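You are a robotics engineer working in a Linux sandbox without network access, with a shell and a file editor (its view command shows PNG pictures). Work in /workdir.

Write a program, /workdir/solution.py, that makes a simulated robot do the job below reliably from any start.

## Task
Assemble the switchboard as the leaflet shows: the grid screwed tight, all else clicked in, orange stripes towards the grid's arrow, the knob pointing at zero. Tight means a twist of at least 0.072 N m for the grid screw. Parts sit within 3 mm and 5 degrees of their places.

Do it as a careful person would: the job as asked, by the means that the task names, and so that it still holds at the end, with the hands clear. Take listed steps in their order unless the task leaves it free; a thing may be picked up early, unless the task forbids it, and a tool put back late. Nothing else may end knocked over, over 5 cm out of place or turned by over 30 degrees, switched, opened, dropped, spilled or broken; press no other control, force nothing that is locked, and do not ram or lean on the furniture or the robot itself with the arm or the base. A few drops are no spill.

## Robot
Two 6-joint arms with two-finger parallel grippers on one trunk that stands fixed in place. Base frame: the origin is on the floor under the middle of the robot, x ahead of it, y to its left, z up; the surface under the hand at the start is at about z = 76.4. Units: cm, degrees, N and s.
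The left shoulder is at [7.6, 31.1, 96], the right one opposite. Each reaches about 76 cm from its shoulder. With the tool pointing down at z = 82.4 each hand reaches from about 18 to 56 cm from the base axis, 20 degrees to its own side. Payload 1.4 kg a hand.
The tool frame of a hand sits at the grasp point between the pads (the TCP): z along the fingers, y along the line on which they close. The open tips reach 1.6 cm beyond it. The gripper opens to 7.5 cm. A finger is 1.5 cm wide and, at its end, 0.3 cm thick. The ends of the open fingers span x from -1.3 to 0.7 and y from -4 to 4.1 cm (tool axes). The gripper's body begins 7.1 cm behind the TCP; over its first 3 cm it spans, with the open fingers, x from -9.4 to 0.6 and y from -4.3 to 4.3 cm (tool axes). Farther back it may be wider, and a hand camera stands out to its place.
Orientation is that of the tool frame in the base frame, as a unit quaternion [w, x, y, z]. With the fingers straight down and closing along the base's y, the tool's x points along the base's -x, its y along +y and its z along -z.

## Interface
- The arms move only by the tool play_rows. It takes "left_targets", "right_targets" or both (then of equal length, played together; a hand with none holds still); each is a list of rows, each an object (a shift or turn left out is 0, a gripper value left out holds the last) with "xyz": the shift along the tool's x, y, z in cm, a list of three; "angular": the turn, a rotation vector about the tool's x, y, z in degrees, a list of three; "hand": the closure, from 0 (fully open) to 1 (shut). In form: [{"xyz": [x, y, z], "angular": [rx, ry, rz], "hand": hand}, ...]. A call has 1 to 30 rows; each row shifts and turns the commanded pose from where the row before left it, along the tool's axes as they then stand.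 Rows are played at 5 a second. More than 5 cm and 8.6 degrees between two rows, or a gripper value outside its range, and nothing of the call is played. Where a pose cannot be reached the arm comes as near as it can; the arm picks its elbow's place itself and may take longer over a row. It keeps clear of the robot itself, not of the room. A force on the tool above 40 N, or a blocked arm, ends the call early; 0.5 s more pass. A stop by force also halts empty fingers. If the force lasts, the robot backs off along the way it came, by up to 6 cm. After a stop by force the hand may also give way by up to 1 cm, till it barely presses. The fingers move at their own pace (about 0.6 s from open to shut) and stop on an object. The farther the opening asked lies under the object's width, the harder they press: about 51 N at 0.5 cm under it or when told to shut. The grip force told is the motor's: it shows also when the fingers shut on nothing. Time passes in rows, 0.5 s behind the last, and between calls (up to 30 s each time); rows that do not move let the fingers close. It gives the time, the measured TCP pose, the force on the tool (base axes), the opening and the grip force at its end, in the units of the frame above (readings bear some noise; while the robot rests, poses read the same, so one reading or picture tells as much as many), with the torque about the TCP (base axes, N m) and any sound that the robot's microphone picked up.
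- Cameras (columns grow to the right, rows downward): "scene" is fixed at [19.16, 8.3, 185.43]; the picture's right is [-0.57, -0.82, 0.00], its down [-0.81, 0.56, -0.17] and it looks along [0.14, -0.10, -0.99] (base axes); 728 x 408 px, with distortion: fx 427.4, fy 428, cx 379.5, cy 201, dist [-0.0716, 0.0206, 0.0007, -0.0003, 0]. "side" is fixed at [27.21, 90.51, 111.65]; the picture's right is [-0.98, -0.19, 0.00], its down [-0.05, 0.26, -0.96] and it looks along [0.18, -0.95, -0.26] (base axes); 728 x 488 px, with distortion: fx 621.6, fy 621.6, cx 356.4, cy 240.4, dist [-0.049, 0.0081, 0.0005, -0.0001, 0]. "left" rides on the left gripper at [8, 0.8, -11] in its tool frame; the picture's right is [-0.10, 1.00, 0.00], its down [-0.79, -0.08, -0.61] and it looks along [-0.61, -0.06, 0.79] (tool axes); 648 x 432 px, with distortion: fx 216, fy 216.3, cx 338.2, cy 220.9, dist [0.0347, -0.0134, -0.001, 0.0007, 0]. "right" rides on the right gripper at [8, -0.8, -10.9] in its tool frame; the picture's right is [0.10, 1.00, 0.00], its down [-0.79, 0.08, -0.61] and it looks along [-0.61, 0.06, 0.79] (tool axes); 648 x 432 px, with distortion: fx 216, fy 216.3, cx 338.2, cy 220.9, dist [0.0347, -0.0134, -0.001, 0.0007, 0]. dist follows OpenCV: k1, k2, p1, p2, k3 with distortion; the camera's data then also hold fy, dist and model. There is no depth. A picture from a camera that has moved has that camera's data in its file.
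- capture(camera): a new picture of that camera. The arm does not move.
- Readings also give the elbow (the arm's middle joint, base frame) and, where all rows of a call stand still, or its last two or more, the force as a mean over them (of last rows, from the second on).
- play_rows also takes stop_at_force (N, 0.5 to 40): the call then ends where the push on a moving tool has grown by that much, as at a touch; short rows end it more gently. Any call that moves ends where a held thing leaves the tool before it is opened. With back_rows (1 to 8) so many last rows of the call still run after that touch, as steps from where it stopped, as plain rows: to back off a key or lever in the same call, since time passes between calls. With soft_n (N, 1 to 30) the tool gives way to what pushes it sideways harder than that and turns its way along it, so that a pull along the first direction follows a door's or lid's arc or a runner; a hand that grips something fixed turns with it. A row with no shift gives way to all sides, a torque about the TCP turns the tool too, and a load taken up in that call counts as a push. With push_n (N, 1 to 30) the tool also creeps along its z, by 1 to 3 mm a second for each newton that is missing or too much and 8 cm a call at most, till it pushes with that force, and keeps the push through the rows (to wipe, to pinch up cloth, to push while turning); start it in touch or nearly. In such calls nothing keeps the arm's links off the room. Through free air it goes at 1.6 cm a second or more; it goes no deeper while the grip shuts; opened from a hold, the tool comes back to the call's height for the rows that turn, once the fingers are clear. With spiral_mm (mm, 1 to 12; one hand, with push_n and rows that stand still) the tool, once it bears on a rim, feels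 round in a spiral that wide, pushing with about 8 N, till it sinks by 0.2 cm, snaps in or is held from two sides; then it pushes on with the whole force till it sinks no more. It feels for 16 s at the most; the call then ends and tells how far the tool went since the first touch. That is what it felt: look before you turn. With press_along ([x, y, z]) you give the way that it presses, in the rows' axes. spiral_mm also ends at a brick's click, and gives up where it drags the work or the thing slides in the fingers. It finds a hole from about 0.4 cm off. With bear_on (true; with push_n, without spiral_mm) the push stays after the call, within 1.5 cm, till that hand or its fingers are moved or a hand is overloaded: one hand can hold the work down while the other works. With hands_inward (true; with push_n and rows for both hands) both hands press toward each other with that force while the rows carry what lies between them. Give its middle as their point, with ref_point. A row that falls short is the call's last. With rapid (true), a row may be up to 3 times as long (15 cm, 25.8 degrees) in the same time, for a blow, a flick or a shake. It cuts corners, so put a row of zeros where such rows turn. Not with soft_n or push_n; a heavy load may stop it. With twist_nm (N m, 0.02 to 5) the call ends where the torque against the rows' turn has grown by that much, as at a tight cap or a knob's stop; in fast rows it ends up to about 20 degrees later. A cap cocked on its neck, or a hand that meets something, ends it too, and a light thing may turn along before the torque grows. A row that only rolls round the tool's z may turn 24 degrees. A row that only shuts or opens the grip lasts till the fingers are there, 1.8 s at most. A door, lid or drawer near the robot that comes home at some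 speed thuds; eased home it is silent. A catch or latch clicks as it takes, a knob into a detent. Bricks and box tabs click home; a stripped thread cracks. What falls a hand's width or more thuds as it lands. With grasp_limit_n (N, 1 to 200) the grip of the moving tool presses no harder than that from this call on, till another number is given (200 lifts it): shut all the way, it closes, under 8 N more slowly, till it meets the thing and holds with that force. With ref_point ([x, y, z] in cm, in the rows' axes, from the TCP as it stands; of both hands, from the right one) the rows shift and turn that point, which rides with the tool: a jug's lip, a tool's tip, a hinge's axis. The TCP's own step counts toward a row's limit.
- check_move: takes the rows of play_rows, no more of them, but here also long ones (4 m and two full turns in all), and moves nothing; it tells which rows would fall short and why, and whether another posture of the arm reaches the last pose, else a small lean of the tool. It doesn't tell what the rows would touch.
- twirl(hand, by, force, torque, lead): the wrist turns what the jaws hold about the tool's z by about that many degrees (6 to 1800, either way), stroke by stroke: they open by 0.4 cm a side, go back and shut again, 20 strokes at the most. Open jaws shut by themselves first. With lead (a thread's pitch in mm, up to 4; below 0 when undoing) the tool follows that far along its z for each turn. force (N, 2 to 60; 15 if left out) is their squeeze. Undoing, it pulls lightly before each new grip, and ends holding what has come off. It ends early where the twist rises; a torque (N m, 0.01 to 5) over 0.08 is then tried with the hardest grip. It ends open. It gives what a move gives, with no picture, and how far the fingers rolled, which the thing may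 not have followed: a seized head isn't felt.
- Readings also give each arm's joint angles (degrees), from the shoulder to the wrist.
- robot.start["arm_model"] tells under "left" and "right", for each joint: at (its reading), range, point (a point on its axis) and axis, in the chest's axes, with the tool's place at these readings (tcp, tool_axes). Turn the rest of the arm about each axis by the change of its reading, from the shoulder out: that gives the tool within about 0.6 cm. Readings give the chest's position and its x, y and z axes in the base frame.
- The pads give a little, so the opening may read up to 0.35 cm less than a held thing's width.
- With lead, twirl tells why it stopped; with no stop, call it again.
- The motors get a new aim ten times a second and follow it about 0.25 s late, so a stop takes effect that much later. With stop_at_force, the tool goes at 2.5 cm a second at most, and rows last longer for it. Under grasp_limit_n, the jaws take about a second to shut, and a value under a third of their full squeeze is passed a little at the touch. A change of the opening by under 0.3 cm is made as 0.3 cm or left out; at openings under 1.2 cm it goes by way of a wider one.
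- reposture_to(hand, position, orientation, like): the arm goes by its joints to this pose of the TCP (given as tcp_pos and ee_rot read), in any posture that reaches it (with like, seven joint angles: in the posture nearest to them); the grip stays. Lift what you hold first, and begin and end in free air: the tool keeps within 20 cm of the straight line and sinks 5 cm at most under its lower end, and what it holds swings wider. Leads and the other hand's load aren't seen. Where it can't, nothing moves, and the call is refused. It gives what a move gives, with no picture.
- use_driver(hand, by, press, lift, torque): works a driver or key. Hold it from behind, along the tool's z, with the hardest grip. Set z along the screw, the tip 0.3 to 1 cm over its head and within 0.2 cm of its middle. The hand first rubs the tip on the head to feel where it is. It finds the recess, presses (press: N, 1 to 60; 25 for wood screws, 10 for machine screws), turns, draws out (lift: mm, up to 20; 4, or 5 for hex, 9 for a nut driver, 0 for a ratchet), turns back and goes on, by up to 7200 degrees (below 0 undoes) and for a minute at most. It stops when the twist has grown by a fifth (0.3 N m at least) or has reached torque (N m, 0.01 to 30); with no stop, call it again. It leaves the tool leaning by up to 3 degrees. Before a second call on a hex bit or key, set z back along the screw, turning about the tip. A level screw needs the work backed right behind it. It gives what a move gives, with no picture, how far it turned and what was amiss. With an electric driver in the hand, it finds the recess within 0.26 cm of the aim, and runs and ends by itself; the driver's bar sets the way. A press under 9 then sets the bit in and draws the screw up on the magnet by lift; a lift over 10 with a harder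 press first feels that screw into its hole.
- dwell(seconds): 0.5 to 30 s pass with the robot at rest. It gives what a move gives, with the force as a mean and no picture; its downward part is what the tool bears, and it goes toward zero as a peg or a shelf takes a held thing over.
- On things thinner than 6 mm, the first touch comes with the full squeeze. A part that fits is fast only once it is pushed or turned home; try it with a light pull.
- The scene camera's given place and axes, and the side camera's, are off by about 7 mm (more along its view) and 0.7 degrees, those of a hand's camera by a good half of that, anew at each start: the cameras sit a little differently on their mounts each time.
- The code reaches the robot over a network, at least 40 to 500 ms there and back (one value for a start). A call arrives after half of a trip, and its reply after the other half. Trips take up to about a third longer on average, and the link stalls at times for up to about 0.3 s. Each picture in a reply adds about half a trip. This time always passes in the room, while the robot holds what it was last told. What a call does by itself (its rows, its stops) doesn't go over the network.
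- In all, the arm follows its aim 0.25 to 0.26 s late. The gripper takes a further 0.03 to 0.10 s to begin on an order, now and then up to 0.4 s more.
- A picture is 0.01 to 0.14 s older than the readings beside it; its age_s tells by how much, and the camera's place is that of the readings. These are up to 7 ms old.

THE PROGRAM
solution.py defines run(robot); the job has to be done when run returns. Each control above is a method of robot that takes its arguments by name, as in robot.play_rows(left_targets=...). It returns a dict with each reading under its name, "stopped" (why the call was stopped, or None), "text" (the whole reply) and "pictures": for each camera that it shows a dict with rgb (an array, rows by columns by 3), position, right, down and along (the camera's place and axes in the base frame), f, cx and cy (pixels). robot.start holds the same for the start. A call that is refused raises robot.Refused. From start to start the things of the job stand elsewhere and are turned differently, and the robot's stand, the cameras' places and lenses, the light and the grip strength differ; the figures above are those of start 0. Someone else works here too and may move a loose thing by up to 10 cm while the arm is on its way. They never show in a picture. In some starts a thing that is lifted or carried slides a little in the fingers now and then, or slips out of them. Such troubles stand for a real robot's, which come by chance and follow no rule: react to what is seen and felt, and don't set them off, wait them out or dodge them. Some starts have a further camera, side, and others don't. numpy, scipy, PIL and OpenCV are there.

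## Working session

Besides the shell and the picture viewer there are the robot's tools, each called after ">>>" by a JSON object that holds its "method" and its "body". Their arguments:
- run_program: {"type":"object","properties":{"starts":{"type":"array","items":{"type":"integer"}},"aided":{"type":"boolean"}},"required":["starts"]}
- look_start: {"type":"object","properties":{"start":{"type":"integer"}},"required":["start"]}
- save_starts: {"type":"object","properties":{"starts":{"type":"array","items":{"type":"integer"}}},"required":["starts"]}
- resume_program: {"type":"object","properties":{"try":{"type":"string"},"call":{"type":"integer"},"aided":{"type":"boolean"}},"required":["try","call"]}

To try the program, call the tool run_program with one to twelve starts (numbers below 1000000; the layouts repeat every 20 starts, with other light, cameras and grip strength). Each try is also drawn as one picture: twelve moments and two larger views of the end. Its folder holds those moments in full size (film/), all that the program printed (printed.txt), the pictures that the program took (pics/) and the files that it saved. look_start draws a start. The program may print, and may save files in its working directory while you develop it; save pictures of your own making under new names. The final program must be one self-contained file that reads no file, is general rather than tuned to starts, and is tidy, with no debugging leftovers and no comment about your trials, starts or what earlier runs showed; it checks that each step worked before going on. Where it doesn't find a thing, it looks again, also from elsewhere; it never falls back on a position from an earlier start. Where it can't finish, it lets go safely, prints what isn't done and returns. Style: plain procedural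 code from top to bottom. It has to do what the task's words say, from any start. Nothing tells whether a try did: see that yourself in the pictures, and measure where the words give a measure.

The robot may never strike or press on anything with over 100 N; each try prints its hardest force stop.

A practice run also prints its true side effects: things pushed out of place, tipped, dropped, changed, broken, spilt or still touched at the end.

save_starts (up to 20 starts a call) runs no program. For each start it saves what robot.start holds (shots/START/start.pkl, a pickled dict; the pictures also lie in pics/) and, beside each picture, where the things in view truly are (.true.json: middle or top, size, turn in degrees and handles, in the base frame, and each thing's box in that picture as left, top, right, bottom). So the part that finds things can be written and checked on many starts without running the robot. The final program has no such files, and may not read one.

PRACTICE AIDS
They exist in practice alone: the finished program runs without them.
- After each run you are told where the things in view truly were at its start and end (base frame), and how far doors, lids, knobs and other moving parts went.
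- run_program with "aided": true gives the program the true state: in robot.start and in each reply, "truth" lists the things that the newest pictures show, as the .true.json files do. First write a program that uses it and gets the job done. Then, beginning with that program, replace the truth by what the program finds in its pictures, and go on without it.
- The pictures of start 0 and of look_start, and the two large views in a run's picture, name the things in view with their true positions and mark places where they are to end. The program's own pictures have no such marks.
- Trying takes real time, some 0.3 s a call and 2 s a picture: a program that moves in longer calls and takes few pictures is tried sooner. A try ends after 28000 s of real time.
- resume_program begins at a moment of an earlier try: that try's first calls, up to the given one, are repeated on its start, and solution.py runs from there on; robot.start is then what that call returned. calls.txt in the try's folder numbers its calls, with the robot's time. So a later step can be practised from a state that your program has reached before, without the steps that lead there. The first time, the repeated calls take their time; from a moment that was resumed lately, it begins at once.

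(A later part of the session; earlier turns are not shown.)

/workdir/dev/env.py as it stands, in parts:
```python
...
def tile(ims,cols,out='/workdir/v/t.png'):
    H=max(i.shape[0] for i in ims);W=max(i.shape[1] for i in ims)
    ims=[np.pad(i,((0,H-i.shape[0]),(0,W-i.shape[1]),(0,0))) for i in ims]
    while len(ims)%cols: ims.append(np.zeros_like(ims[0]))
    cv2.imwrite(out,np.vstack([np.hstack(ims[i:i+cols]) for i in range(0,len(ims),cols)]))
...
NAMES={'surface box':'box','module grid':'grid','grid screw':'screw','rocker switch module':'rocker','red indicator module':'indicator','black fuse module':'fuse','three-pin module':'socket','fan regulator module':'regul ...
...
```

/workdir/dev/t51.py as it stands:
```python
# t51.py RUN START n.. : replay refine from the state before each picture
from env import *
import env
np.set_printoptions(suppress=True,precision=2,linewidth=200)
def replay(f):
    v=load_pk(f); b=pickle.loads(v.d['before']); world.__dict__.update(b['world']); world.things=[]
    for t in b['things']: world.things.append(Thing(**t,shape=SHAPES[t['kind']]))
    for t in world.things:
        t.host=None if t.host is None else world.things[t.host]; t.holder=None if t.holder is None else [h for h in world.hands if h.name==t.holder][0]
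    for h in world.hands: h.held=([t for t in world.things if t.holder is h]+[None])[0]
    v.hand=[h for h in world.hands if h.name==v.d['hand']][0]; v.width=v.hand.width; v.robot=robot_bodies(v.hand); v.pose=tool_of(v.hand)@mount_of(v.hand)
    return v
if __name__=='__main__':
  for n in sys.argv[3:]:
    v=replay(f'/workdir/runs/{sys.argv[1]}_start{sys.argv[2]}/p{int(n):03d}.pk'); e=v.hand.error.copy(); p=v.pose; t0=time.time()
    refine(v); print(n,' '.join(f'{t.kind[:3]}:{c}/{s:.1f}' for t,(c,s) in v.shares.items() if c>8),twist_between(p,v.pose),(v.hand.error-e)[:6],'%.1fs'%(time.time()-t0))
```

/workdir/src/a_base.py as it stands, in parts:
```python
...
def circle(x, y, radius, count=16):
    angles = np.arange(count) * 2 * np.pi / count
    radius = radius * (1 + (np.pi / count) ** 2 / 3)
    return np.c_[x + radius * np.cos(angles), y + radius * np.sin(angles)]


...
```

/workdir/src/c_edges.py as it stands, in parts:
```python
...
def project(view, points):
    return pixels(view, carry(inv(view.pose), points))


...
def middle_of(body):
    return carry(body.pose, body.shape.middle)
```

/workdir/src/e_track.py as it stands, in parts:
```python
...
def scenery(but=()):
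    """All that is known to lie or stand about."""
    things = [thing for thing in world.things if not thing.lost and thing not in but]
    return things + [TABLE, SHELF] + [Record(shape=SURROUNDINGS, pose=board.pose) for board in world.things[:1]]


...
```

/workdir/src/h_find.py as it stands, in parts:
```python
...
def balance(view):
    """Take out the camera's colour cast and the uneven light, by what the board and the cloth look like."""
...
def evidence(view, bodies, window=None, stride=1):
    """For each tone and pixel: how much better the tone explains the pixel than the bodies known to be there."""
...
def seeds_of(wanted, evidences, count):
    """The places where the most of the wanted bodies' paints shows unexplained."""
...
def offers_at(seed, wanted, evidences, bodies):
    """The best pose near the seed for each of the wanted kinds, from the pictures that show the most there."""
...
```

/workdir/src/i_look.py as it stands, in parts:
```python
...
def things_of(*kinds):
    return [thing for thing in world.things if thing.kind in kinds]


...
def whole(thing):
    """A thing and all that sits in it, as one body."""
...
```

```bash
cd /workdir; awk '$2=="c829",$2=="c848"' runs/036_start15/log.txt | grep -o "p[0-9]* [lr]" | tr '\n' ' '; ./fn search seeds_of offers_at worth; head -30 dev/t44.py | cut -c1-220
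```

```text
p174 r p175 r p176 r p177 r p178 l p179 l p180 r p181 r p182 r def search(wanted, evidences, bodies, seeds):
    """Where the wanted bodies lie, as pairs of a body and its find, shared out so as to have the most support."""
    sites = []
    for seed in seeds:
        for offer in offers_at(seed, wanted, evidences, bodies):
            same = [site for site in sites if norm(middle_of(site[0]) - middle_of(offer)) < max(0.75 * offer.shape.radius, 1)]
            same[0].append(offer) if same else sites.append([offer])
        if sum(max(offer.share for offer in site) > 0.7 for site in sites) >= len(wanted):
            break
    best = [[max((offer for offer in site if offer.kind == body.kind), key=worth, default=None) for site in sites]
            for body in wanted]
    table = np.array([[worth(offer) for offer in row] for row in best]).reshape(len(wanted), -1)
    return [(wanted[a], best[a][b]) for a, b in zip(*linear_sum_assignment(-table)) if best[a][b] is not None]

def seeds_of(wanted, evidences, count):
    """The places where the most of the wanted bodies' paints shows unexplained."""
    radius = np.mean([body.shape.radius for body in wanted])
    paints = np.unique(np.concatenate([body.shape.paints for body in wanted]))
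    cell, corner = min(0.4, radius / 4), np.array([5.0, -75.0])
    heap, seen = np.zeros((2, int(88 / cell), int(150 / cell)), np.float32)
    for each in evidences:
        gain = each.gains[np.r_[2 * paints, 2 * paints + 1]].max(0)
        depth = np.minimum(each.depth, 200) + min(0.45 * radius, 1.6) / np.minimum(each.rays[..., 2], -0.2)
        cells = ((each.view.pose[:2, 3] + each.rays[..., :2] * depth[..., None] - corner) / cell).astype(int)
        near = depth < 45 if radius > 1 else depth * norm(each.rays, axis=-1) < 31
        good = (gain != 0) & near & ((cells >= 0) & (cells < heap.shape)).all(-1)
        np.add.at(heap, tuple(cells[good].T), np.maximum(gain[good] - 0.5, 0))
        np.add.at(seen, tuple(cells[good].T), 1)
    heap, seen = (cv2.GaussianBlur(each, (0, 0), 0.42 * radius / cell) for each in (heap, seen))
    heap, seeds = heap / (seen + (0.25 if radius > 1 else 5)), []
    while len(seeds) < count and heap.max() > 0.02:
        row, column = np.unravel_index(heap.argmax(), heap.shape)
        seeds.append(np.r_[corner + cell * (np.array([row, column]) + 0.5), BOARD_Z + 0.3 * min(radius, 4)])
        cv2.circle(heap, (int(column), int(row)), int(1.15 * radius / cell), 0, -1)
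    return seeds

def offers_at(seed, wanted, evidences, bodies):
    """The best pose near the seed for each of the wanted kinds, from the pictures that show the most there."""
    probe = Record(shape=SHAPES["knob"], pose=pose(seed))
    near = [each for each in evidences if in_picture(each.view, carry(inv(each.view.pose), seed), -20)]
    near = sorted(near, key=lambda each: -np.count_nonzero(each.gains[0].ravel()[covered_by(probe, each)[0]]))[:3]
    height_at = relief([body for body in bodies if body is not SHELF], seed,
                       2 + 1.8 * max(body.shape.radius for body in wanted), 0.2)
    if near and wanted[0].kind == "screw":
        offers = [screw_at(seed, near, height_at)]
        return [offer for offer in offers if convincing(offer) and offer.second > 15]
    offers = [offer for body in {body.kind: body for body in wanted}.values() if near
              for offer in best_poses(body, seed, near, height_at) if offer.total > 0.2 * offer.covered]
    least = 0.5 * max((offer.total for offer in offers), default=0)
    offers = [turned_right(offer, near, bodies, height_at) for offer in offers if offer.total > least]
    return [offer for offer in offers if convincing(offer)]

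def worth(offer):
    return 0 if offer is None else offer.total * offer.share

# t44.py RUN START n n : replay the screw search; draws the steel evidence
from env import *
import env
d=glob.glob(f'/workdir/runs/{sys.argv[1]}*start{sys.argv[2]}')[0]
views=[load_pk(f'{d}/p{int(n):03d}.pk') for n in sys.argv[3:]]; [world_from(v) for v in views]
for t in things_of('screw'): t.lost=True
for v in views: balance(v)
E=[evidence(v,scenery()) for v in views]; W=[whole(t) for t in things_of('screw')]; ims=[]
S=seeds_of(W,E,9)
for s in S: print(s[:2].round(1),[(middle_of(o).round(1).tolist(),round(o.total),round(o.covered),round(o.share,2)) for o in offers_at(s,W,E,scenery())])
for v,e in zip(views,E):
    im=np.clip(v.rgb[...,::-1]*1.2,0,255).astype('u1'); g=e.gains[2*PAINT['steel']]; im[g>.5]=im[g>.5]//2+np.uint8((0,127,0))
    for s in S: cv2.circle(im,tuple(project(v,s).astype(int).tolist()),14,(255,0,0),1)
    ims.append(im)
tile(ims,2)
```

```bash
cd /workdir/dev; cat > t66.py <<'E'
# t66.py RUN START KIND n n : replay a search for one lost thing
from t51 import *
d=f'/workdir/runs/{sys.argv[1]}_start{sys.argv[2]}'
views=[]
for n in sys.argv[4:]:
    v=replay(f'{d}/p{int(n):03d}.pk'); v.pose=v.d['pose']; balance(v); views.append(v)
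T=[t for t in things_of(sys.argv[3]) if t.lost]; E=[evidence(v,scenery(),stride=2) for v in views]; W=[whole(t) for t in T]; ims=[]
S=seeds_of(W,E,8); print([t['centre'] for v in views for t in v.d['truth'] if NAMES.get(t['name'])==sys.argv[3]])
for s in S: print(s[:2].round(1),[(middle_of(o).round(1).tolist(),round(o.total),round(o.covered),round(o.share,2)) for o in offers_at(s,W,E,scenery())])
for v in views:
    im=(255*(np.clip(v.rgb[...,::-1],0,255)/255)**.75).astype('u1')
    for s in S: cv2.circle(im,tuple(project(v,s).astype(int).tolist()),18,(255,0,0),1)
    ims.append(cv2.resize(im,None,fx=.75,fy=.75,interpolation=cv2.INTER_AREA))
tile(ims,2)
E
python t66.py 036 15 indicator 174 175; cp ../v/t.png ../v/a.png; python t66.py 036 15 indicator 178 179 180 181 182 | cut -c1-150; cp ../v/a.png ../v/t.png; ../fn convincing
```

```text
[[33.8, 7.3, 78.7], [33.8, 7.3, 78.7]]
[24.  -1.2] []
[20.8  2.4] []
[18.8 -6.4] [([19.1, -6.9, 79.2], 4142, 2920, np.float64(0.37))]
[17.6  2.8] []
[24.4 -4.4] []
[22.  -6.8] []
[ 18.4 -12.8] []
[24.4  2. ] []
[[33.8, 7.3, 78.7], [33.8, 7.3, 78.7], [33.8, 7.3, 78.7], [33.8, 7.3, 78.7], [33.8, 7.3, 78.7]]
[ 88.  -56.4] []
[ 25.6 -16.4] [([25.5, -17.2, 77.8], 470, 876, np.float64(0.41))]
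[ 91.2 -56.8] []
[ 19.2 -42.4] []
[ 18.8 -39.2] []
[ 18.8 -34.4] []
[ 22.  -40.8] []
[ 22.  -33.6] []
def convincing(offer):
    return offer.share > (0.2 if offer.kind == "driver" else 0.35) and offer.total > 0.25 * offer.covered + 3 * np.sqrt(offer.covered) + 5
```

View /workdir/v/t.png

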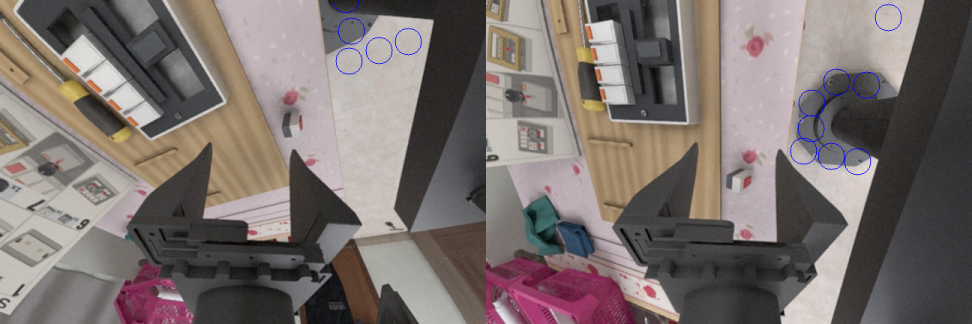

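```bash
cd /workdir && wc -l src/*.py && ls runs | tail -20
```

```text
   178 src/a_base.py
   107 src/b_models.py
   128 src/c_edges.py
   110 src/d_arms.py
   280 src/e_track.py
   129 src/f_moves.py
   157 src/g_ways.py
   446 src/h_find.py
   271 src/i_look.py
   209 src/j_plan.py
   380 src/k_work.py
    43 src/l_run.py
  2438 total
030_start3
031_start3
032_start3
033_start0
033_start1
033_start15
033_start19
033_start4
033_start9
034_start1
034_start4
035_start9
036_start0
036_start1
036_start15
036_start19
036_start4
036_start8
036_start9
037_start9
```

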